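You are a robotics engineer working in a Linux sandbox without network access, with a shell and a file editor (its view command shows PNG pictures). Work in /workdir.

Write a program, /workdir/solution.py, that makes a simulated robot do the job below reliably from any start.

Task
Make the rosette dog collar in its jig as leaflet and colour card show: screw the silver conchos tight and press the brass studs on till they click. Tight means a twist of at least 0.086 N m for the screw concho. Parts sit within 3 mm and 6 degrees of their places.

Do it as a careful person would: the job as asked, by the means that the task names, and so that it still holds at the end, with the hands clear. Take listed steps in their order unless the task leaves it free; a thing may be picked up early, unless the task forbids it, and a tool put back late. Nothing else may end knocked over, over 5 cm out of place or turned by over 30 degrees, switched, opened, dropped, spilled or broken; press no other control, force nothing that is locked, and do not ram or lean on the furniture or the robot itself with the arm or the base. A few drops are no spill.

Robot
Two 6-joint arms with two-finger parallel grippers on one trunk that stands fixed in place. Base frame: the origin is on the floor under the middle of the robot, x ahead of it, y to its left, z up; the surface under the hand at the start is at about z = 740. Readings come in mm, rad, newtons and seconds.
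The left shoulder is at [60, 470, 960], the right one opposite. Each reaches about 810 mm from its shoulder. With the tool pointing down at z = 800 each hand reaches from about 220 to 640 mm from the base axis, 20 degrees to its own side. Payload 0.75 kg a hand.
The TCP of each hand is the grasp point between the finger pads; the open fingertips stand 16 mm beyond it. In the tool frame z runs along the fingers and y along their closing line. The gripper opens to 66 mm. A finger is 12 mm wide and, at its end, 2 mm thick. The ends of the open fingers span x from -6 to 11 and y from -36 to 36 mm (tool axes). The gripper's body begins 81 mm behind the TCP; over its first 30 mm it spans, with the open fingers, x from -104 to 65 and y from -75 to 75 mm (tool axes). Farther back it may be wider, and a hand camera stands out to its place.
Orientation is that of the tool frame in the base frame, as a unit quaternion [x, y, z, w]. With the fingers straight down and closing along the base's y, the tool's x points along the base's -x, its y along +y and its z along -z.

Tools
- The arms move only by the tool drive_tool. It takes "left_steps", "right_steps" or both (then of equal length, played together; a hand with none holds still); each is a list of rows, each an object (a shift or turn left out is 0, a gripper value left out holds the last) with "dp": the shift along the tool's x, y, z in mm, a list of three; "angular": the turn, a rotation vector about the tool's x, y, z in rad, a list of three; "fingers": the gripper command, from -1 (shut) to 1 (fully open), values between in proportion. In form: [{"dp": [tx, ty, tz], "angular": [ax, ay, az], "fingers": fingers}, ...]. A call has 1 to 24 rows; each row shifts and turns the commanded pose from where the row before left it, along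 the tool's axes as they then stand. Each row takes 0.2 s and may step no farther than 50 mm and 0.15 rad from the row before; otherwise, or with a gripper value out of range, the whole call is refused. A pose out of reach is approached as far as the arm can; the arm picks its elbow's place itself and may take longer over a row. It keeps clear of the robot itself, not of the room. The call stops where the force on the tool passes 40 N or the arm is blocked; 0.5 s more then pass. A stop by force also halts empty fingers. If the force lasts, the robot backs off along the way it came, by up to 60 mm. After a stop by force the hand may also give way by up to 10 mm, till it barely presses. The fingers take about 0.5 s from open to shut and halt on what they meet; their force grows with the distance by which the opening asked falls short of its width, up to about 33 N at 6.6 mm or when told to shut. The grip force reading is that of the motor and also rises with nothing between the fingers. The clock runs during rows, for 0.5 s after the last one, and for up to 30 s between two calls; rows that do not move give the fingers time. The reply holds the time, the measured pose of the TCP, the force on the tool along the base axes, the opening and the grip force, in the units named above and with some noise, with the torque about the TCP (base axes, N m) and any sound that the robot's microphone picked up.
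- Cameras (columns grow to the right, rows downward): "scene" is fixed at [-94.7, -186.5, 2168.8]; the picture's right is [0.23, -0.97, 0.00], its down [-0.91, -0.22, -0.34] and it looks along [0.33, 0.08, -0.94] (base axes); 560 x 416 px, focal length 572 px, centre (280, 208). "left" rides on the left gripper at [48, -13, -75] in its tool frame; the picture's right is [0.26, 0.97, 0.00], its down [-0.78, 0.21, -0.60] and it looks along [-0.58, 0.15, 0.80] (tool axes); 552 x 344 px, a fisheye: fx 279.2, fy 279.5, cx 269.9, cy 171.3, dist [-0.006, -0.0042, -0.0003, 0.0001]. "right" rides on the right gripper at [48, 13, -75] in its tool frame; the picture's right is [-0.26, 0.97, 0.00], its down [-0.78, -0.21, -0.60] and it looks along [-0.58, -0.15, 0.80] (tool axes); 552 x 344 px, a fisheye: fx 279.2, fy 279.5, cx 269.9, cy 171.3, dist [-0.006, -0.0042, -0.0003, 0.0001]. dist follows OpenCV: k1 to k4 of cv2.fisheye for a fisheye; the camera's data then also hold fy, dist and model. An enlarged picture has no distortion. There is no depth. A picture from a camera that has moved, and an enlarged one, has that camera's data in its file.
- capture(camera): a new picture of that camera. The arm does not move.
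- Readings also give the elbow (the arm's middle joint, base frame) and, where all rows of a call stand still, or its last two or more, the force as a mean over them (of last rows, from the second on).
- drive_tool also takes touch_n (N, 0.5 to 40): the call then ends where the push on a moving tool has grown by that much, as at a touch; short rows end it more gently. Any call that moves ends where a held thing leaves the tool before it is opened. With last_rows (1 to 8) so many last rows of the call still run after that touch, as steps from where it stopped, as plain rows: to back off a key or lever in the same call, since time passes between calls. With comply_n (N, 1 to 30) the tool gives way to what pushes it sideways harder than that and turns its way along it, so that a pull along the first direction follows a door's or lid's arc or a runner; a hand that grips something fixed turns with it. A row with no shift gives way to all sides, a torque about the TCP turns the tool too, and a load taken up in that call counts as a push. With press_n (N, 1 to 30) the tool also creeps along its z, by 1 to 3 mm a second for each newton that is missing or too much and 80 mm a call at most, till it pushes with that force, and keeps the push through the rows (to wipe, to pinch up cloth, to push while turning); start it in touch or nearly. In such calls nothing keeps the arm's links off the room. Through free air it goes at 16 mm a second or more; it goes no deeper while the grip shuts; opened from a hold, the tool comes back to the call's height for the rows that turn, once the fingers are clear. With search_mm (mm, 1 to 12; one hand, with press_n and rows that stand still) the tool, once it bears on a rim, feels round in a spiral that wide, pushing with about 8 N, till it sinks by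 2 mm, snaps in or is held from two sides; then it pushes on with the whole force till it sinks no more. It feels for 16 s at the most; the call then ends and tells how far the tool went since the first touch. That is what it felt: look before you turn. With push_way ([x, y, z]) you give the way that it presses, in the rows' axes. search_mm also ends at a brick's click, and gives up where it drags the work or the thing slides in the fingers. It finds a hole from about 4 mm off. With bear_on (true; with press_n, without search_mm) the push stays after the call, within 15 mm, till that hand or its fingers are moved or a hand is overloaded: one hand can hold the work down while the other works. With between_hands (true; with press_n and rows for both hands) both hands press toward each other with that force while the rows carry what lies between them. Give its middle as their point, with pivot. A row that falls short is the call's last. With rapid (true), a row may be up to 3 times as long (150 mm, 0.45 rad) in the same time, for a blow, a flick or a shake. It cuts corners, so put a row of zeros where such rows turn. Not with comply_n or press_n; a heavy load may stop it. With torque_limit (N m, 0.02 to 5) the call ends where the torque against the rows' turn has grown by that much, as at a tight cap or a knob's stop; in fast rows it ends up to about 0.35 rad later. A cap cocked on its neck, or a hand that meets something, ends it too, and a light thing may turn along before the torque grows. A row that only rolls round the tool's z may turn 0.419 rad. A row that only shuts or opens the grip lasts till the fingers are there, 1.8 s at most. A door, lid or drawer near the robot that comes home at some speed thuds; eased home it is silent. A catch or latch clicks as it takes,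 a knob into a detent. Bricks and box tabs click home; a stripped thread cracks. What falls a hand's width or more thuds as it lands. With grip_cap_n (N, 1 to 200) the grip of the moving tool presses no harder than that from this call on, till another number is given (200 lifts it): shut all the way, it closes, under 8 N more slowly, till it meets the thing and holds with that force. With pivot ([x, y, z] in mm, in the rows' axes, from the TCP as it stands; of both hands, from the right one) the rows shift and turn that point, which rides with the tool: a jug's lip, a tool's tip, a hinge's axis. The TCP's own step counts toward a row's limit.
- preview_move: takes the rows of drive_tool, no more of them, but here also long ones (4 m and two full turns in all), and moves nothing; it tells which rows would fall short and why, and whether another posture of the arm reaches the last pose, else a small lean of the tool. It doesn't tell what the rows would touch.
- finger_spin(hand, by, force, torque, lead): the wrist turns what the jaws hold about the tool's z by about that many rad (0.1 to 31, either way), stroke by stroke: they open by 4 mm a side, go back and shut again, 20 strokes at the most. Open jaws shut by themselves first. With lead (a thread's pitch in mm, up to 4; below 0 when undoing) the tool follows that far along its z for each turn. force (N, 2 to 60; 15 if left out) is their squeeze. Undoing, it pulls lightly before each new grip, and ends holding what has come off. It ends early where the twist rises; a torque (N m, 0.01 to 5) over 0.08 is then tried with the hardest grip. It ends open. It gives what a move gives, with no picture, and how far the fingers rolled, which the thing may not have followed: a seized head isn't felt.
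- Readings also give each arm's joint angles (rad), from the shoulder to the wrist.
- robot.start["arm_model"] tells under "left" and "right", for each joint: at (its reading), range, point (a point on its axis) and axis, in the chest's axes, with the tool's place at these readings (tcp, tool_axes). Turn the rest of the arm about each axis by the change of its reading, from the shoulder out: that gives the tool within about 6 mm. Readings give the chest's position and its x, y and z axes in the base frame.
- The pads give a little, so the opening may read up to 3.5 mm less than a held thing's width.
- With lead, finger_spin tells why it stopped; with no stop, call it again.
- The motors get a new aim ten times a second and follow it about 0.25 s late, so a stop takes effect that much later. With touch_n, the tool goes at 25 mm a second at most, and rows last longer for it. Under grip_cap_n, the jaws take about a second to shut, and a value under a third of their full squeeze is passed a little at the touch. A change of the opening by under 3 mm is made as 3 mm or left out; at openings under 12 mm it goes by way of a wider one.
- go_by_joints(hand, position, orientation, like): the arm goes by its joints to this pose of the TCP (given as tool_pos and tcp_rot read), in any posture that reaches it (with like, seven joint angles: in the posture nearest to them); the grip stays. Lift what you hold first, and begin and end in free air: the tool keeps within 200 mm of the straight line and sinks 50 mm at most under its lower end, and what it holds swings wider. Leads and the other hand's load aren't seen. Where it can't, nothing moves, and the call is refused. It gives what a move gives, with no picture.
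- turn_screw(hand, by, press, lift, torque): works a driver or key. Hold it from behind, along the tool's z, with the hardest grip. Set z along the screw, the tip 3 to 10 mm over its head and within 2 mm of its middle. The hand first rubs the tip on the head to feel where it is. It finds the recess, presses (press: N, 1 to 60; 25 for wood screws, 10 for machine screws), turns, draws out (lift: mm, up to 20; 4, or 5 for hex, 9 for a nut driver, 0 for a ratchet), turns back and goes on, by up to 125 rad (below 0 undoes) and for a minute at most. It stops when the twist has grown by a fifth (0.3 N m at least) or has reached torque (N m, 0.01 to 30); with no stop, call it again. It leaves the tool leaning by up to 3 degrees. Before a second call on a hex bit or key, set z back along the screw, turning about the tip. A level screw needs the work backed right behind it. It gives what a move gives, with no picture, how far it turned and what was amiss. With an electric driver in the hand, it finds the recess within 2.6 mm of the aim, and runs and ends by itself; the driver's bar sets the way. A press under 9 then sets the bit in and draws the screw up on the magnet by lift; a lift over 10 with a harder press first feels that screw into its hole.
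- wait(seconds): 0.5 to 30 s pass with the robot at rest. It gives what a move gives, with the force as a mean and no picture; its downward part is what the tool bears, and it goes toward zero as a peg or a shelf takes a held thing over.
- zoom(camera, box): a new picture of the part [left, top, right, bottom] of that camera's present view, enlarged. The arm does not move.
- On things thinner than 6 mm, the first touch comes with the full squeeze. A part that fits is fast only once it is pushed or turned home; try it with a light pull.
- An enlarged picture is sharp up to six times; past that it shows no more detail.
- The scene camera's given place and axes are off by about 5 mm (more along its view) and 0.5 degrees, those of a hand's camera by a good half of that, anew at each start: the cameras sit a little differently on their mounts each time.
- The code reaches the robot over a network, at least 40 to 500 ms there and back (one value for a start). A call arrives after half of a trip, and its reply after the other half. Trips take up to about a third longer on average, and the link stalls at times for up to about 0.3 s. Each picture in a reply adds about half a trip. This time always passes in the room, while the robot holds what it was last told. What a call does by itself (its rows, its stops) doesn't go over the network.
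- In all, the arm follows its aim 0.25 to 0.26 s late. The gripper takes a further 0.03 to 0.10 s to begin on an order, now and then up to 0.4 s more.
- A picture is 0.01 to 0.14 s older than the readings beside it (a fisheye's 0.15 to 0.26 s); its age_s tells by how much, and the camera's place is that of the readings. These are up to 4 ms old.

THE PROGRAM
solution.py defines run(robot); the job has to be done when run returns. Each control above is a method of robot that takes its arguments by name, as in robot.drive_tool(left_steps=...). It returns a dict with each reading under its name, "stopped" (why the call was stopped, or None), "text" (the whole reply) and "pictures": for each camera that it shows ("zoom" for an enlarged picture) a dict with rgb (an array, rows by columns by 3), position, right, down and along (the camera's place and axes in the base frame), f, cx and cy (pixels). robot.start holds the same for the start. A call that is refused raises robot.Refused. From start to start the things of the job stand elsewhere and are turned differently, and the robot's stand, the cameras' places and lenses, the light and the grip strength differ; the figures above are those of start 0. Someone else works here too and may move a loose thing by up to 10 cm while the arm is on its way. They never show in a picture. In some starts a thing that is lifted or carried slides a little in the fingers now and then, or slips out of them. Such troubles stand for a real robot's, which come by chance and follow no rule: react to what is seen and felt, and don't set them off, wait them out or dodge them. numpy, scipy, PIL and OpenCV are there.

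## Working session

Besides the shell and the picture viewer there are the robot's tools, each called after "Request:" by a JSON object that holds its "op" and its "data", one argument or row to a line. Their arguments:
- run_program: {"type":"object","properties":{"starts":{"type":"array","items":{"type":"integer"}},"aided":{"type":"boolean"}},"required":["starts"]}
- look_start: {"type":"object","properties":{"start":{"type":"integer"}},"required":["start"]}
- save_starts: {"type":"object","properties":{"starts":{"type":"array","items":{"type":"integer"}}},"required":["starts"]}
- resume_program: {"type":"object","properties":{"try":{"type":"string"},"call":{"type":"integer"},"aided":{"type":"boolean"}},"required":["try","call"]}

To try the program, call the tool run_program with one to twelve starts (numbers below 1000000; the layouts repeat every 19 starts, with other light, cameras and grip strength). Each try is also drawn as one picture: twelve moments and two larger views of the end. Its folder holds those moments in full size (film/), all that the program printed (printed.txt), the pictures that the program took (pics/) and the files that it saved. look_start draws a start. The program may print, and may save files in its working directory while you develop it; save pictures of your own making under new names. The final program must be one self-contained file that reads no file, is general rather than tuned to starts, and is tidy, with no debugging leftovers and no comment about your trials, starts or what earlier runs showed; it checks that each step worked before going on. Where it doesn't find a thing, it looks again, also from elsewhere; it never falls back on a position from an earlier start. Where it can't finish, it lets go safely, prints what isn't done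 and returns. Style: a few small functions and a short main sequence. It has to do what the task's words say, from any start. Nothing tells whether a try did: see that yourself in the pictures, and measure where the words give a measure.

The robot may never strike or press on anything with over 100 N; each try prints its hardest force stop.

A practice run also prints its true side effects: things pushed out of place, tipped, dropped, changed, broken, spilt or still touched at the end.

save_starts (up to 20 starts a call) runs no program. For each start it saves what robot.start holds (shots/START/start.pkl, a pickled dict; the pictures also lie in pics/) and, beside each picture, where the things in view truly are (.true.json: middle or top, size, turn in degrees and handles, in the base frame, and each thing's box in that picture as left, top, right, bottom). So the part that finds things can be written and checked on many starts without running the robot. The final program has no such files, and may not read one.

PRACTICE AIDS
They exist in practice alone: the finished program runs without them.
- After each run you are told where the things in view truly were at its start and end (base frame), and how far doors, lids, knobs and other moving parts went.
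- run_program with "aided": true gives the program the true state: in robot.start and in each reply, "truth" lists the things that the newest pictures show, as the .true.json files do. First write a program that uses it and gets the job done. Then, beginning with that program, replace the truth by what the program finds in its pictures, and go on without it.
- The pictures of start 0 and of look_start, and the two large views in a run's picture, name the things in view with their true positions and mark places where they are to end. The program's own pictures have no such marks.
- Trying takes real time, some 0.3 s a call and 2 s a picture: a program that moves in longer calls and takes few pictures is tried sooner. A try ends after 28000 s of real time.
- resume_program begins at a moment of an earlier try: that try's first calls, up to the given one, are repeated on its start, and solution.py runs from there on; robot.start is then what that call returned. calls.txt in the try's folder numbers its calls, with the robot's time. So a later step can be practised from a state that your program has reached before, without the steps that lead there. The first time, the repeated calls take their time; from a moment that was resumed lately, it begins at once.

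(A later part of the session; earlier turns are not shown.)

View /tmp/m.png

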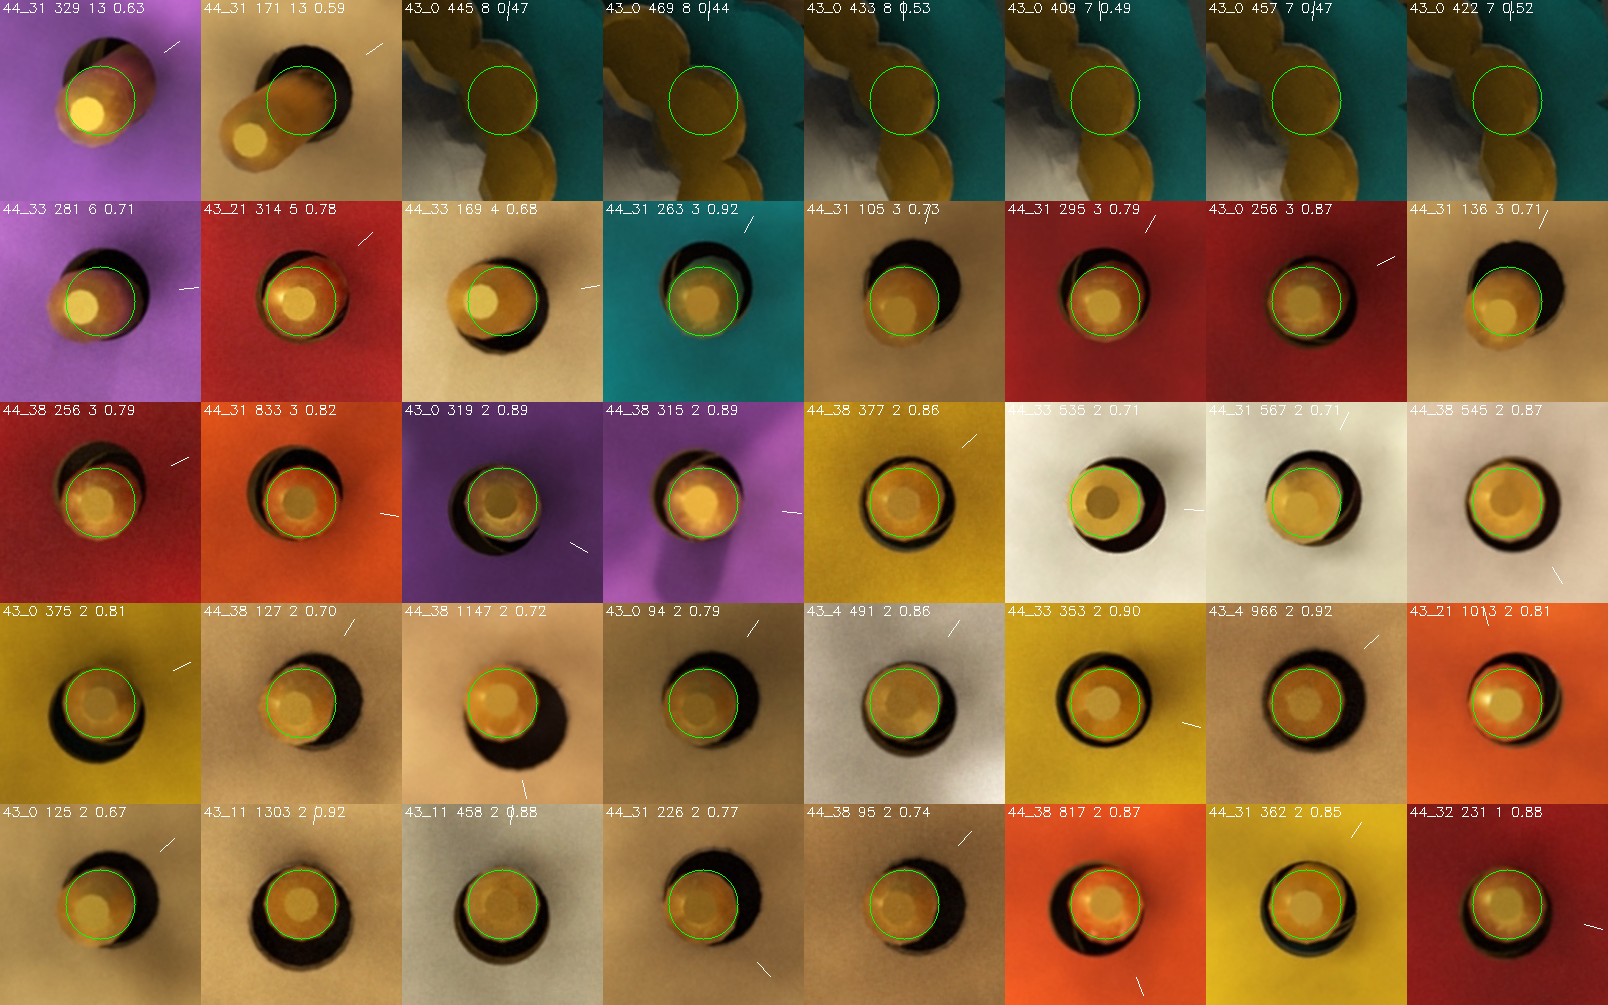

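```bash
cd /workdir && wc -l src/*.py && cat src/a_geom.py src/b_view.py
```

```text
  162 src/a_geom.py
  277 src/b_view.py
  164 src/c_arm.py
   94 src/d_plan.py
  126 src/e_survey.py
  165 src/f_bench.py
  133 src/g_strap.py
  198 src/h_carry.py
  158 src/i_fit.py
   28 src/z_main.py
 1505 total
"""Make the rosette dog collar: face strap, large and small rosettes, conchos, studs."""
import contextlib
import itertools
from collections import namedtuple

import cv2
import numpy as np
from scipy import ndimage
from scipy.spatial.transform import Rotation

# ---------------------------------------------------------------- the kit (mm)
TABLE = 740.0
RAIL, COLLAR, PINS = TABLE + 14.5, TABLE + 16.0, TABLE + 18.0       # PINS: where the board holds its rosettes
JIG_HALF, JIG_ENDS = 29.8, (-265.0, 244.2)
POSTS = np.array([152, 125, 85, 42.5, 0, -42.5, -85, -125, -152])    # from the buckle on
LONG = (2, 4, 6)
LARGE_COLOURS, SMALL_COLOURS = ('teal', 'red', 'purple'), ('yellow', 'white', 'orange')     # as on the colour card
POST_TOPS = COLLAR + np.array([17.4 if i in LONG else 8.4 for i in range(9)])
PETAL, FLUTE = np.pi / 6, np.pi / 8
TIGHT = 0.086       # N m
UP = np.array([0.0, 0.0, 1.0])
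TIP = np.array([-2.2, 0, 15.8])     # the lower corner of the fingertips, in tool axes


class Trouble(Exception):
    """A step that did not work."""


class Stop(Trouble):
    """A move that ended early."""


def require(condition, complaint):
    if not condition:
        raise Trouble(complaint)


# ---------------------------------------------------------------- geometry
def rz(a):
    c, s = np.cos(a), np.sin(a)
    return np.array([[c, -s, 0], [s, c, 0], [0, 0, 1.0]])


def ry(a):
    c, s = np.cos(a), np.sin(a)
    return np.array([[c, 0, s], [0, 1.0, 0], [-s, 0, c]])


def turn(vector):
    return Rotation.from_rotvec(vector).as_matrix()


def rotvec(matrix):
    return Rotation.from_matrix(matrix).as_rotvec()


def norm(v):
    return np.linalg.norm(v, axis=-1)


def unit(v):
    return v / norm(v)[..., None]


def wrapped(angle, period=2 * np.pi):
    return (angle + period / 2) % period - period / 2


def pose_variance(shift, twist):
    return np.diag(np.repeat([shift, twist], 3) ** 2.0)


def eased(count):
    """Shares of a move that starts and ends gently."""
    return (1 - np.cos(np.linspace(0, np.pi, count + 1)[1:])) / 2


def leaning(heading, lean):
    """Tool axes with the fingers leaning toward a heading and the camera above them."""
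    return rz(heading + np.pi) @ ry(np.pi + lean)


def heading_of(axes):
    return np.arctan2(axes[0, 1], -axes[1, 1])


def robust_fit(residuals, x, steps, prior, scale, rounds=5):
    """Gauss-Newton with Cauchy weights; prior is (mean, spread) of x."""
    x = np.array(x, float)
    mean, spread = prior
    for _ in range(rounds):
        r = residuals(x)
        slope = np.array([(residuals(x + d) - r) / d.sum() for d in np.diag(steps)]).T
        weighted = slope.T / (scale ** 2 + r ** 2)
        x -= np.linalg.solve(weighted @ slope + np.diag(1.0 / np.square(spread)),
                             weighted @ r + (x - mean) / np.square(spread))
    return x


def finger_points(width, side, step=9):
    """Points on the outline of one finger, in tool axes."""
    z = np.r_[np.arange(16, -22, -step), -22, -38, -52, -64, -75]
    edges = np.c_[np.interp(-z, [-16, 38, 52, 75], [-2.2, -20, -28, -21]),
                  np.interp(-z, [-16, 38, 52, 75], [6.5, 22, 30, 21])]
    faces = np.c_[np.interp(-z, [0, 55], [0, 4]), np.interp(-z, [-16, 9, 39, 52], [2, 13, 24, 28])]
    return np.array([[x, side * (width / 2 + y), k] for k, xs, ys in zip(z, edges, faces)
                     for x in (*xs, xs.mean()) for y in ys])


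class Chain:
    """Kinematics of one arm, with all joints counted the way of the right arm."""

    def __init__(self, start, side):
        model = start['arm_model'][side]
        points = np.array(model['point'])
        way = np.sign(model['axis'][0][2])
        self.signs = np.array([way, 1, 1, way, 1, way])
        at = np.delete(model['at'], 2) * self.signs
        self.shoulder = points[1] + start['chest position']
        self.upper = (rz(at[0]) @ ry(at[1])).T @ (points[3] - points[1]) * [1, 0, 1]
        self.fore, self.tool = norm(points[5] - points[3]), norm(model['tcp'] - points[5])

    def frames(self, q):
        """Place and axes of the tool, and a point and direction for each joint."""
        base = rz(q[0])
        fore = base @ ry(q[1] + q[2])
        rolled = fore @ rz(q[3])
        axes = rolled @ ry(q[4]) @ rz(q[5])
        elbow = self.shoulder + base @ ry(q[1]) @ self.upper
        wrist = elbow + fore[:, 2] * self.fore
        points = np.array([self.shoulder, self.shoulder, elbow, wrist, wrist, wrist])
        ways = np.array([UP, base[:, 1], base[:, 1], fore[:, 2], rolled[:, 1], axes[:, 2]])
        return wrist + axes[:, 2] * self.tool, axes, points, ways

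    def forward(self, q):
        return self.frames(q)[:2]

    def jacobian(self, q, point=(0, 0, 0)):
        place, axes, points, ways = self.frames(q)
        return np.vstack([np.cross(ways, place + axes @ point - points).T, ways.T])

    def loads(self, q):
        """The arm's own weight on each joint, as a lever in metres."""
        place, _, points, ways = self.frames(q)
        links = np.array([points[2] - points[1], points[3] - points[2], place - points[3]])
        shares = np.array([[0, 0, 0], [1, .62, .25], [0, .62, .25], [0, 0, .25], [0, 0, .25], [0, 0, 0]])
        return (np.cross(shares @ links, -UP) * ways).sum(1) / 1000

    def inverse(self, place, axes):
        wrist = place - axes[:, 2] * self.tool - self.shoulder
        upper, skew = norm(self.upper), np.arctan2(self.upper[0], self.upper[2])
        cosine = (wrist @ wrist - upper ** 2 - self.fore ** 2) / (2 * upper * self.fore)
        bend = np.arccos(np.clip(cosine, -1, 1))
        base = np.arctan2(wrist[1], wrist[0])
        lift = (np.arctan2(np.hypot(*wrist[:2]), wrist[2]) - skew
                - np.arctan2(self.fore * np.sin(bend), upper + self.fore * np.cos(bend)))
        rest = (rz(base) @ ry(lift + bend + skew)).T @ axes
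        return np.array([base, lift, bend + skew, np.arctan2(rest[1, 2], rest[0, 2]),
                         np.arccos(np.clip(rest[2, 2], -1, 1)), np.arctan2(rest[2, 1], -rest[2, 0])])


ERROR_SPREAD = np.r_[[0.03] * 3, [0.05] * 3, [0.005] * 3, [0.02] * 4]    # joints, camera, sag

# ---------------------------------------------------------------- pictures
class View:
    """One picture, with its camera placed where the arm's calibration says it is."""

    def __init__(self, picture, arm):
        self.picture, self.arm, self.q, self.width = picture, arm, arm.q.copy(), arm.width
        self.rgb = picture['rgb']
        self.fisheye = picture.get('model') == 'fisheye'
        place, axes = arm.chain.forward(self.q)
        self.mount = axes.T @ (picture['position'] - place)
        self.gaze = axes.T @ np.column_stack([picture[k] for k in ('right', 'down', 'along')])
        self.locate()

    def locate(self, errors=None):
        errors = self.arm.errors if errors is None else errors
        self.tip, self.tool = self.arm.true_pose(self.q, errors)
        skew = self.tool @ turn(errors[6:9])
        self.eye = self.tip + skew @ (self.mount + self.arm.camera_shift - TIP)
        self.axes = skew @ self.gaze
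        return self

    def project(self, points):
        c = self.picture
        x, y, z = np.moveaxis((points - self.eye) @ self.axes, -1, 0)
        if self.fisheye:
            off = np.hypot(x, y) + 1e-9
            angle = np.arctan2(off, z)
            gain = angle * np.polyval([*c['dist'][::-1], 1], angle ** 2) / off
        else:
            gain = 1 / np.maximum(z, 1e-3)
        return np.stack([c['cx'] + c['f'] * gain * x, c['cy'] + c.get('fy', c['f']) * gain * y], -1)

    def hidden(self):
        """Mask of the pixels behind the fingers or outside the lens' circle."""
        c = self.picture
        rows, columns = np.ogrid[:self.rgb.shape[0], :self.rgb.shape[1]]
        mask = np.uint8(np.hypot(columns - c['cx'], rows - c['cy']) > 1.1 * c['f'])
        for side in (-1, 1):
            outline = self.project(self.tip + (finger_points(self.width, side) - TIP) @ self.tool.T)
            for i in range(0, len(outline) - 6, 6):
                cv2.fillConvexPoly(mask, cv2.convexHull(outline[i:i + 12].clip(-5e3, 5e3).astype(np.int32)), 1)
        return mask

    def sees(self, points, slant=1.2):
        """Which points lie in the open, and not too far to the side for their depth."""
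        free = 1 - cv2.dilate(self.hidden(), np.ones((7, 7)))
        rays = points - self.eye
        return (self.sample(free, points) > 0) & (norm(rays[..., :2]) < -slant * rays[..., 2])

    def logs(self, blur=0.7):
        """Logarithms of red, green and blue: their differences do not depend on shade."""
        return np.log(cv2.GaussianBlur(self.rgb.astype(np.float32), (0, 0), blur) + 4)

    def sample(self, image, points, outside=0):
        """The values of a picture-sized array at points of the room."""
        uv = self.project(points).astype(np.float32)
        values = cv2.remap(image, uv[..., 0], uv[..., 1], cv2.INTER_LINEAR, borderValue=(outside,) * 3)
        return values.reshape(points.shape[:-1] + image.shape[2:])


def edge_field(logs, blur, power, faint=0.1):
    """Strength and doubled direction of the colour edges at each pixel."""
    colours = cv2.GaussianBlur(logs, (0, 0), blur) @ np.float32([[.2, 1, 0], [.2, -1, -1], [.2, 0, 1]])
    du, dv = (cv2.Sobel(colours, -1, *order, scale=2.5 * blur / 8) for order in ((1, 0), (0, 1)))
    uu, vv, uv = (product @ np.ones(3, np.float32) for product in (du * du, dv * dv, du * dv))
    return np.dstack([uu - vv, 2 * uv]) / ((uu + vv + faint ** 2) ** power)[..., None]


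def match(view, outline, along, start, spans, seen=None, nodes=11):
    """Search, coarse to fine, for the numbers that lay an outline on a picture's edges.

    outline turns the numbers into points of the room, and along is the outline's direction there.
    Gives the numbers and the share of the outline that the picture bears out."""
    x, spans = np.array(start, float), np.array(spans, float)
    lattice = np.stack(np.meshgrid(*[np.linspace(-1, 1, nodes)] * len(x)), -1).reshape(-1, len(x))
    seen = 1 - cv2.dilate(view.hidden(), np.ones((9, 9))) if seen is None else seen
    finest = 0.8 if view.fisheye else 1.6

    def support(pixels, power):
        u, v = np.moveaxis(pixels, -1, 0).astype(np.float32)
        field = cv2.remap(edge_field(view.logs(0.5), blur, power) * seen[..., None], u, v, cv2.INTER_LINEAR)
        return (field * facing).sum(2).mean(1)

    while True:
        pixels = view.project(outline(x))
        du, dv = unit(view.project(outline(x) + 0.1 * along) - pixels).T
        facing = np.c_[dv * dv - du * du, -2 * du * dv]
        flows = np.array([view.project(outline(x + d)) - pixels for d in np.diag(spans)])
        step = np.median(norm(flows), 1).max() * 2 / (nodes - 1)
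        blur = max(0.5 * step, finest)
        x += spans * lattice[support(pixels + np.tensordot(lattice, flows, 1), 0.75).argmax()]
        spans *= 3.6 / (nodes - 1)
        if step < 0.2 * finest:
            return x, support(view.project(outline(x))[None], 1)[0]


def circle(radius, count):
    """Points of a level circle about the origin, and its direction at them."""
    angles = np.linspace(0, 2 * np.pi, count, endpoint=False)
    spokes = np.c_[np.cos(angles), np.sin(angles), 0 * angles]
    return radius * spokes, np.cross(UP, spokes)


def rings(*sizes):
    """The outline of a turned part from its level rings, each (radius, height)."""
    points, along = circle(1, 72)
    return np.vstack([radius * points + height * UP for radius, height in sizes]), np.tile(along, (len(sizes), 1))


def petals(radius):
    """The outline of a rosette with a petal along x, and its hole."""
    points, along = (part[np.r_[-5:6]] for part in circle(0.26 * radius, 36))
    arcs = [((points + [0.74 * radius, 0, 3.3]) @ rz(i * PETAL).T, along @ rz(i * PETAL).T) for i in range(12)]
    return tuple(map(np.vstack, zip(*arcs, rings((2.95, 4)))))


def flutes():
    """The outline of a concho's knurled rim."""
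    corners = circle(1, 32)[0] * np.tile([9.5, 8.8], 16)[:, None] + 8 * UP
    along = np.roll(corners, -1, 0) - corners
    return np.vstack([corners + share * along for share in (0.15, 0.4, 0.6, 0.85)]), np.tile(unit(along), (4, 1))


def find_round(view, outline, guess, reach, depth, yaw=0.0):
    """How clearly a round thing shows near a guess, and its place."""
    points, along = (part @ rz(yaw).T for part in outline)
    ways = np.array([[1, 0, 0], [0, 1, 0], unit(view.eye - guess)])
    x, clarity = match(view, lambda x: guess + x @ ways + points, along, (0, 0, 0), (reach, reach, depth))
    return clarity, guess + x @ ways


def flute_pattern(yaw):
    """What edge_field gives along a concho's rim, in a level picture of ten pixels to the millimetre."""
    points, along = (part[:, :2] @ rz(yaw)[:2, :2].T for part in flutes())
    pattern = np.zeros((201, 201, 2), np.float32)
    pattern[tuple(np.rint(10 * points + 100).astype(int).T)] = np.c_[along ** 2 @ [1, -1], -2 * along.prod(1)] / len(points)
    return pattern


def find_concho(view, guess, reach, depth):
    """Clarity, place and yaw of a concho in an enlarged picture; its rim is faint on light leather, so all are tried."""
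    logs, seen = view.logs(0.5), 1 - cv2.dilate(view.hidden(), np.ones((9, 9)))
    yaws, fits = FLUTE * np.arange(12) / 12, []
    for foot in guess + np.outer(np.linspace(-depth, depth, 7), unit(view.eye - guess)):
        points = grid(foot[:2], [reach + 10] * 2, 0.1, foot[2] + 8)
        field = edge_field(view.sample(logs, points), 1.8, 1, 0.01) * view.sample(seen, points)[..., None]
        scores = np.array([cv2.matchTemplate(field, flute_pattern(yaw), cv2.TM_CCORR) for yaw in yaws])
        scores -= 0.7 * np.roll(scores, 6, 0)
        k, i, j = np.unravel_index(scores.argmax(), scores.shape)
        fits.append((scores.max(), points[i + 100, j + 100] - 8 * UP, yaws[k]))
    return max(fits, key=lambda fit: fit[0])


def camera_shift(view):
    """How far the camera sits from its nominal place, by the outline of the fingertips."""
    corners = np.array([[-2.2, 0, 15.8], [6.4, 0, 15.7], [6.6, 1.8, 17.5], [-8.8, 1.5, -6],
                        [8.3, 0.5, -6], [11.8, 11.8, -6]]) + [0, view.width / 2, 0]
    points, along = [], []
    for tip in (corners, corners * [1, -1, 1]):
        tip = view.tip + (tip - TIP) @ view.tool.T
        hull = cv2.convexHull(view.project(tip).astype(np.float32), returnPoints=False)[:, 0]
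        for i, j in zip(hull, np.roll(hull, -1)):
            if min(i, j) < 3:
                edge = np.linspace(tip[i], tip[j], int(norm(tip[i] - tip[j])) + 2)[1:-1]
                points += list(edge)
                along += [unit(tip[j] - tip[i])] * len(edge)
    shift, _ = match(view, lambda x: points - view.tool @ x, np.array(along), (0, 0, 0), (8, 8, 7),
                     np.ones(view.rgb.shape[:2], np.float32), 21)
    return view.arm.camera_shift + shift


def grid(middle, half, step, z):
    """Points of a level rectangle; rows run along x and columns along y."""
    xs, ys = (m + np.arange(-h, h + step / 2, step) for m, h in zip(middle, half))
    return np.stack(np.meshgrid(xs, ys, [z], indexing='ij'), -1)[:, :, 0]


WARM, DARK = (1, 0, -1), (0, -1, 0)     # mixes of log red, green and blue


def jig_outline(jig, eye):
    """Edge points of jig and collar: place, outward direction and what fades outward."""
    edges = []
    for side in (-1, 1):
        facing = side * (eye[0] - jig[0]) > JIG_HALF
        for y in np.arange(JIG_ENDS[0] + 8, JIG_ENDS[1] - 4, 7):
            edges.append((side * JIG_HALF, y, TABLE if facing else RAIL, side, 0, *WARM))
        inner = (16.5, RAIL) if side * (eye[0] - jig[0]) > -150 else (14.7, COLLAR)
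        for y in np.arange(-220, 180, 7):
            edges.append((side * inner[0], y, inner[1], side, 0, *DARK))
        end = JIG_ENDS[side > 0]
        for x in np.arange(-26, 27, 3):
            edges.append((x, end, TABLE if side * (eye[1] - jig[1] - end) > 0 else RAIL, 0, side, *WARM))
    edges = np.array(edges)
    return edges[:, :3] + [*jig, 0], np.c_[edges[:, 3:5], np.zeros(len(edges))], edges[:, 5:]


def trace_edges(view, points, outward, mixes, reach):
    """Look across each expected edge; gives which were found, their pixels and normals."""
    pixels = view.project(points)
    along = view.project(points + np.cross(outward, UP)) - pixels
    normals = unit(along[:, ::-1] * [-1, 1])
    normals *= np.sign(((view.project(points + outward) - pixels) * normals).sum(1))[:, None]
    offsets = np.arange(-reach - 2, reach + 2.1, 0.5)
    u, v = (pixels[:, None] + offsets[:, None] * normals[:, None]).astype(np.float32).transpose(2, 0, 1)
    profile = (cv2.remap(view.logs(), u, v, cv2.INTER_LINEAR) * mixes[:, None]).sum(2)
    covered = cv2.remap(cv2.dilate(view.hidden(), np.ones((21, 21))), u, v, cv2.INTER_NEAREST, borderValue=1)
    fall = -ndimage.gaussian_filter1d(profile, 1.2, axis=1, order=1) * 2
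    best = np.argmax((fall * (1 - 0.3 * (offsets / reach) ** 2))[:, 4:-4], 1) + 4
    rows = np.arange(len(points))
    before, peak, after = (fall[rows, best + k] for k in (-1, 0, 1))
    found = (peak > 0.06) & (peak >= np.maximum(before, after)) & (covered[rows, best] == 0)
    shift = offsets[best] + 0.25 * (before - after) / np.minimum(before - 2 * peak + after, -1e-9)
    return found, pixels + shift[:, None] * normals, normals


def spot_jig(view, guess, spread):
    """Where the jig seems to lie in a view, as (middle, yaw): a dark band between two warm rails."""
    logs, seen = view.logs(1.0), 1 - view.hidden().astype(np.float32)
    best = (12,)
    for yaw in np.radians(np.arange(-10, 10.1, 1.25)):
        points = grid((0, 0), (spread + 46, spread + 270), 2, 0) @ rz(yaw).T + [*guess, RAIL]
        flat = ndimage.uniform_filter1d(view.sample(logs, points), 4, axis=0)
        green, warm = flat[..., 1], flat @ np.float32(WARM)
        contrasts = [np.minimum(np.roll(green, 11 * s, 0) - green,
                                np.roll(warm, 11 * s, 0) - np.roll(warm, 21 * s, 0)) for s in (-1, 1)]
        whole = ndimage.minimum_filter1d(view.sample(seen, points), 43, axis=0, mode='constant') > 0.9
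        votes = (np.clip(np.minimum(*contrasts) / 0.3, 0, 1) - 0.35) * whole
        totals = ndimage.uniform_filter1d(votes, 245, axis=1, mode='constant')[:, 130:-140] * 245
        totals -= 2 * np.abs(np.linspace(-1, 1, totals.shape[1]))
        i, j = np.unravel_index(totals.argmax(), totals.shape)
        if totals[i, j] > best[0]:
            best = (totals[i, j], points[i, j + 135, :2], yaw)
    return best[1:]


def fit_errors(arms, jig, sightings, scale):
    """Joint offsets, sag and camera mounts of both arms and the jig's place, from its edges."""
    def residuals(x):
        parts = []
        for view, points, pixels, normals in sightings:
            view.locate(x[2:].reshape(2, -1)[arms.index(view.arm)])
            parts.append(((view.project(points + [*x[:2], 0]) - pixels) * normals).sum(1))
        return np.concatenate(parts)

    spread = np.r_[50, 50, ERROR_SPREAD, ERROR_SPREAD]
    x = robust_fit(residuals, np.r_[jig, arms[0].errors, arms[1].errors], spread / 200,
                   (np.r_[jig, np.zeros(26)], spread / 4), scale, 3)
    arms[0].errors, arms[1].errors = x[2:].reshape(2, -1)
    return x[:2]


def sight_jig(view, jig, reaches, seems):
    """The jig's edges in a view: their places on the jig, their pixels and their normals."""
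    points, outward, mixes = jig_outline(jig, view.eye)
    points -= [*jig, 0]
    middle, yaw = seems
    parts = []
    for part, reach in zip((outward[:, 1] == 0, outward[:, 1] != 0), reaches):
        found, pixels, normals = trace_edges(view, points[part] @ rz(yaw).T + [*middle, 0], outward[part], mixes[part], reach)
        parts.append((points[part][found], pixels[found], normals[found]))
    return (view, *map(np.concatenate, zip(*parts)))


def calibrate(arms, views, jig):
    """Fit both arms' errors and the jig's place to the survey's views, ever more narrowly."""
    for arm in arms:
        arm.camera_shift = np.median([camera_shift(view) for view in views if view.arm is arm], 0)
    for spread, reaches, scale in ((50, (8, 50), 12), (24, (6, 50), 6), (0, (6, 30), 3),
                                   (0, (4, 10), 1.2), (0, (3, 3), 0.6)):
        seems = [spot_jig(view.locate(), jig, spread) if spread else (jig, 0) for view in views]
        sightings = [sight_jig(view.locate(), jig, reaches, seen) for view, seen in zip(views, seems) if seen]
        jig = fit_errors(arms, jig, sightings, scale)
    for arm in arms:
        arm.table_tint = table_tint([view.locate() for view in views if view.arm is arm], jig)
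    return jig
```

```bash
cd /workdir && cat src/c_arm.py src/d_plan.py
```

```text
# ---------------------------------------------------------------- arms
class Arm:
    """One arm, steered in joint space so that sag and friction can be allowed for."""
    STIFFNESS = np.array([240, 240, 240, 65, 65, 65])       # N m for each rad that a motor's aim leads
    SAG = np.array([0, -60, -22, -140, -68, 0]) / 1000      # rad of lead for each metre of the weight's lever
    FRICTION = np.array([[2.7, 7, 4.5, 2, 3, 2.6], [0, 32, 10, 0, 0, 0]]) / 1000      # rad, and rad for each metre

    def __init__(self, robot, side):
        self.robot, self.side = robot, side
        self.chain = Chain(robot.start, side)
        self.errors, self.camera_shift = np.zeros(13), np.zeros(3)
        self.table_tint, self.clicked = np.zeros(2), False
        self.note(robot.start)
        self.aim, self.owed = self.q.copy(), np.zeros(6)        # the joint angles that the motors are told
        self.drift = np.linalg.solve(self.response(self.q), -self.SAG * self.chain.loads(self.q))
        self.doubt = pose_variance(10, 0.02)
        self.lens = View(robot.start['pictures'][side], self)

    def note(self, reply):
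        """Take over the readings of a reply; the tool's pose refines the coarse joint angles."""
        self.reply = reply
        read = lambda name: np.array(reply[f'{self.side}_{name}'])
        q = np.delete(read('joint angles'), 2) * self.chain.signs
        place, axes = self.chain.forward(q)
        gap = np.r_[read('tool_pos') - place, rotvec(Rotation.from_quat(read('tcp_rot')).as_matrix() @ axes.T)]
        weights = np.repeat([10, 1400], 3)
        self.q = q + np.linalg.lstsq(np.vstack([self.chain.jacobian(q) * weights[:, None], np.eye(6) * 1800]),
                                     np.r_[gap * weights, np.zeros(6)], rcond=None)[0]
        self.width = float(read('grip_width'))
        self.clicked |= any(line.startswith('heard') and ('snap' in line or 'click' in line)
                            for line in reply['text'].splitlines())

    def offsets(self, q, errors):
        return errors[:6] + np.r_[0, errors[9:], 0] * self.chain.loads(q)

    def true_pose(self, q=None, errors=None):
        """Where the fingertips truly are, and the tool's axes."""
        q = self.q if q is None else q
        place, axes = self.chain.forward(q + self.offsets(q, self.errors if errors is None else errors))
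        return place + axes @ TIP, axes

    def solve(self, tip, axes):
        q = self.chain.inverse(tip - axes @ TIP, axes)
        return q - self.offsets(q, self.errors)

    def response(self, q):
        """How the joints answer a drift of the commanded pose: a shift, and a turn about the middle of the bench."""
        lever = np.eye(6)
        lever[:3, 3:] = np.cross(np.eye(3), self.chain.forward(q)[0] - [450, 0, 800]).T
        return np.linalg.solve(self.chain.jacobian(q), lever)

    def band(self, q):
        """Middle and half width of the range in which a motor's aim may lead without moving it."""
        loads = self.chain.loads(q)
        return self.SAG * loads + self.response(q) @ self.drift, self.FRICTION[0] + self.FRICTION[1] * abs(loads)

    def learn(self, goal, ran):
        """Correct the drift, as a Kalman filter does, by how far the joints that ran have missed a goal."""
        surprise = max(1, norm(self.true_pose(goal)[0] - self.true_pose()[0]) / 2.5) ** 4
        self.doubt = self.doubt + pose_variance(0.12, 0.0003) * min(surprise, 2000)
        slope, jitter = self.response(self.q)[ran], np.linalg.inv(self.chain.jacobian(self.q))[ran]
        noise = jitter @ pose_variance(0.56, 0.0019) @ jitter.T + np.eye(len(slope)) * 0.001 ** 2
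        gain = np.linalg.solve(slope @ self.doubt @ slope.T + noise, slope @ self.doubt).T
        self.drift = self.drift + gain @ (goal - self.q)[ran]
        self.doubt = self.doubt - gain @ slope @ self.doubt

    def play(self, aims, opening=None, **options):
        """Send joint aims as rows, split where a row would be too long; what is rounded off is carried on."""
        rows, ends, aims = [], [self.aim], list(aims)
        while aims:
            (p0, r0), (p1, r1) = self.chain.forward(ends[-1]), self.chain.forward(aims[0])
            step = np.r_[r0.T @ (p1 - p0), rotvec(r0.T @ r1)] + self.owed
            shift, twist = step[:3].round(1), step[3:].round(4)
            if norm(shift) > 45 or norm(twist) > 0.14 or np.abs(aims[0] - ends[-1]).max() > 0.2:
                aims.insert(0, (ends[-1] + aims[0]) / 2)
            else:
                rows.append({'dp': shift.tolist(), 'angular': twist.tolist()})
                ends.append(aims.pop(0))
                self.owed = step - np.r_[shift, twist]
        if opening is not None:
            rows[0]['fingers'] = float(np.clip(opening / 33 - 1, -1, 1))
        for i in range(0, len(rows), 24):
            self.note(self.robot.drive_tool(**{self.side + '_steps': rows[i:i + 24]}, **options))
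            self.aim = ends[i + 1:i + 25][-1]
            if self.reply['stopped'] or 'out of reach' in self.reply['text']:
                self.aim, self.doubt = self.q.copy(), self.doubt + pose_variance(4, 0.012)
                raise Stop(self.reply['stopped'] or 'a pose was out of reach')

    def follow(self, path, opening=None, forces=None, **options):
        """Work the fingers, then move along joint angles, each motor leading by the edge of its friction band.

        In touch with something, forces tells how hard to bear down at each step. In free air the drift is learnt."""
        aims, last, runs = [] if opening is None else [self.aim], self.q, np.zeros(6)
        for q, force in zip(path, np.zeros(len(path)) if forces is None else forces):
            middle, half = self.band(q)
            step = (q - last) * (np.abs(q - last) > 0.001)
            runs, last = runs * (runs * step >= 0) + step, last + step
            push = -force * self.chain.jacobian(q, TIP)[2] / 1000 / self.STIFFNESS
            aims.append(q + middle + push + half * np.where(runs, np.sign(runs), np.tanh(push / 0.001)))
        self.play(aims + aims[-1:], opening, **options)
        if forces is None and np.abs(runs[1:3]).min() > 0.007:
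            self.learn(path[-1], runs != 0)

    def glide(self, place, axes=None, speed=30, opening=None):
        """Move the tool in a straight line, easing in and out."""
        p0, r0 = self.true_pose()
        twist = np.zeros(3) if axes is None else rotvec(r0.T @ axes)
        count = int(1.4 * max(norm(place - p0) / speed, norm(twist) / 0.12)) + 2
        self.follow([self.solve(p0 + s * (place - p0), r0 @ turn(s * twist)) for s in eased(count)], opening)

    def settle(self, place, axes, within=0.7):
        """Run up to a pose from above and inside until it is met.

        Coming always the same way, every joint stops at the same edge of its friction band."""
        q = self.solve(place, axes)
        inward = unit((self.chain.shoulder - place) * [1, 1, 0])
        run = q - self.solve(place + 5 * UP + 2.5 * inward, axes)
        run = np.copysign(np.maximum(abs(run), [0.0025, 0.009, 0.012, 0.005, 0.005, 0.005]), run)
        for tries in range(8):
            self.follow([q - run, q - run, q - run / 2, q])
            if norm((self.true_pose()[0] - place) * [1, 1, 0.5]) < within + 0.25 * tries:
                return
        raise Trouble('the hand does not come to rest in its place')

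    def lower(self, place, axes):
        """Go down to a pose in short steps, bearing a little harder where the hand stalls; gives how far it fell short."""
        stalls, gap = 0, self.true_pose()[0][2] - place[2]
        while stalls < 3 and gap > 0.8:
            self.follow([self.solve(place + max(gap - 3, 0) * UP, axes)], None, [1.2 * stalls])
            before, gap = gap, self.true_pose()[0][2] - place[2]
            stalls += before - gap < 0.6
        return gap

    def rub(self, middle, radius, force):
        """Bear down and lead the fingertips round a small circle, with the joints that stick least."""
        angles = np.arange(14) * np.pi / 6
        rim = np.r_[np.c_[np.cos(angles), np.sin(angles)] * radius, [[0, 0]]] + (middle - self.true_pose()[0])[:2]
        slope = self.chain.jacobian(self.q, TIP)[:2] * [0.2, 0, 0, 1, 1, 0]
        steps = rim @ np.linalg.pinv(slope).T * [0.2, 0, 0, 1, 1, 0]
        self.follow(self.q + steps, None, [force] * len(steps))

    def bear(self, force):
        """Bear down with a force where the hand stands; 0 takes the load off."""
        self.follow([self.q] * 2, None, [force] * 2)

    def grip(self, opening):
        self.play([self.aim] * 2, opening)
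        return self.width

    def look(self):
        return View(self.robot.capture(camera=self.side)['pictures'][self.side], self)

    def zoom(self, point, radius):
        """An enlarged picture of the surroundings of a point."""
        lens = self.lens
        lens.q = self.q
        lens.locate()
        height, width = lens.rgb.shape[:2]
        half = np.clip(lens.picture['f'] * radius / norm(point - lens.eye), 46, height / 2)
        u, v = np.clip(lens.project(point), half, [width - half, height - half])
        box = [int(round(b)) for b in (u - half, v - half, u + half, v + half)]
        return View(self.robot.zoom(camera=self.side, box=box)['pictures']['zoom'], self)


# ---------------------------------------------------------------- postures and paths
def box_points(xs, ys, zs, step=14):
    spans = [np.linspace(a, b, int((b - a) / step) + 2) for a, b in (xs, ys, zs)]
    return np.stack(np.meshgrid(*spans), -1).reshape(-1, 3)


HAND_BODY = np.vstack([box_points((-22, 22), (-76, 76), (-102, -74)),       # finger rail
                       box_points((36, 66), (-26, 26), (-95, -64)),         # camera
                       box_points((-112, 66), (-24, 24), (-150, -106)),     # brackets
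                       box_points((-36, 36), (-36, 36), (-240, -150), 36)])     # wrist
LEANS = np.radians([35, 42])     # leaning, the hands reach farther and their cameras look straight down
HOVER = TABLE + 47      # a part this high is well over the posts
CLEAR = TABLE + 57      # fingertips this high pass over everything but the cards
HEADINGS = np.radians(np.arange(-180, 180, 3))
CELLS = grid((470, 0), (430, 760), 2.0, TABLE)
Way = namedtuple('Way', 'cost heading lean axes q')


def cell_values(chart, points):
    """What a chart of the table holds at some points."""
    index = np.rint((points[..., :2] - CELLS[0, 0, :2]) / 2).astype(int)
    return chart[tuple(np.moveaxis(np.clip(index, 0, np.array(chart.shape) - 1), -1, 0))]


def headroom(heights, points):
    """How far the lowest of some points is above what stands under it."""
    return (points[..., 2] - cell_values(heights, points)).min()


def joint_room(q):
    """How far a posture is from the joints' ends, the stretched elbow and the straight wrist."""
    return min(2 * (1.185 - q[1]), q[2] - 0.62, 2.8 - q[2], 2.97 - abs(q[3]), q[4] - 0.2, 2.07 - q[4], 3.0 - abs(q[5]))


def postures(arm, tip, heights, opening, leans=LEANS, headings=HEADINGS):
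    """The ways to have the fingertips at a place, best first."""
    fingers = np.vstack([finger_points(opening, side, 3) for side in (-1, 1)]) - TIP
    ways = []
    for lean, heading in itertools.product(leans, headings):
        axes = leaning(heading, lean)
        q = arm.solve(tip, axes)
        room = joint_room(q)
        if room < 0 or joint_room(arm.solve(np.r_[tip[:2], max(tip[2], CLEAR)], axes)) < -0.03:
            continue
        near = headroom(heights, tip + fingers @ axes.T + [0, 0, 2])
        body = headroom(heights, tip + (HAND_BODY - TIP) @ axes.T) - 6
        if body > 0:
            strain = 0.05 / (room + 0.05) + 0.6 * max(0, 1.25 - q[2]) + 0.3 * max(0, 0.6 - q[4])
            ways.append(Way(strain + 2 / (body + 2) + 0.2 * max(0, -near) + 0.3 * lean, heading, lean, axes, q))
    return sorted(ways, key=lambda way: way.cost)


def rise(arm):
    """Lift the hand straight up, clear of everything low."""
    tip = arm.true_pose()[0]
    if tip[2] < CLEAR - 4:
        arm.glide(np.r_[tip[:2], CLEAR])


def travel(arm, q, heights, opening=None):
    """Go to a high posture by the joints, arching over whatever is in the hand's way."""
    rise(arm)
    heights = np.maximum(heights, CLEAR - 18)
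    hand = np.vstack([HAND_BODY] + [finger_points(opening or arm.width, side) for side in (-1, 1)]) - TIP
    count = int(np.abs((q - arm.q) * [3, 3, 2, 1, 1, 1]).max() / 0.09) + 3
    shares = np.linspace(0, 1, count + 1)[1:, None]
    line = arm.q + (1 - np.cos(np.pi * shares)) / 2 * (q - arm.q)
    best = (-np.inf, line)
    for arch in np.arange(0, 0.8, 0.02):
        path = line + arch * np.sin(np.pi * shares).clip(0) ** 0.7 * [0, -1, 0.5, 0, 0, 0]
        path[:, 2] = np.minimum(path[:, 2], np.maximum(line[:, 2], 2.6))
        rooms = np.array([headroom(heights, p + hand @ r.T) for p, r in map(arm.true_pose, path)])
        best = max(best, (rooms.min(), path), key=lambda way: way[0])
        if rooms.min() > min(14, rooms[0] - 2, rooms[-1] - 2):
            break
    arm.follow(list(best[1]), opening)


def approach(arm, tip, axes, heights, opening=None):
    """Travel to above a pose and come straight down to it."""
    travel(arm, arm.solve(np.r_[tip[:2], max(tip[2], CLEAR)], axes), heights, opening)
    if tip[2] < CLEAR:
        arm.glide(tip, axes)


def thread(arm, tip, axes, depth, least):
    """Lower a held thing's hole over a post, whose top it meets at this pose; where it stays on top, rub round for it."""
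    for radius in (0, 1.2, 2.2):
        if radius:
            arm.rub(tip, radius, 3)
        if depth - arm.lower(tip - depth * UP, axes) > least:
            return
    raise Trouble('the part does not find its post')
```

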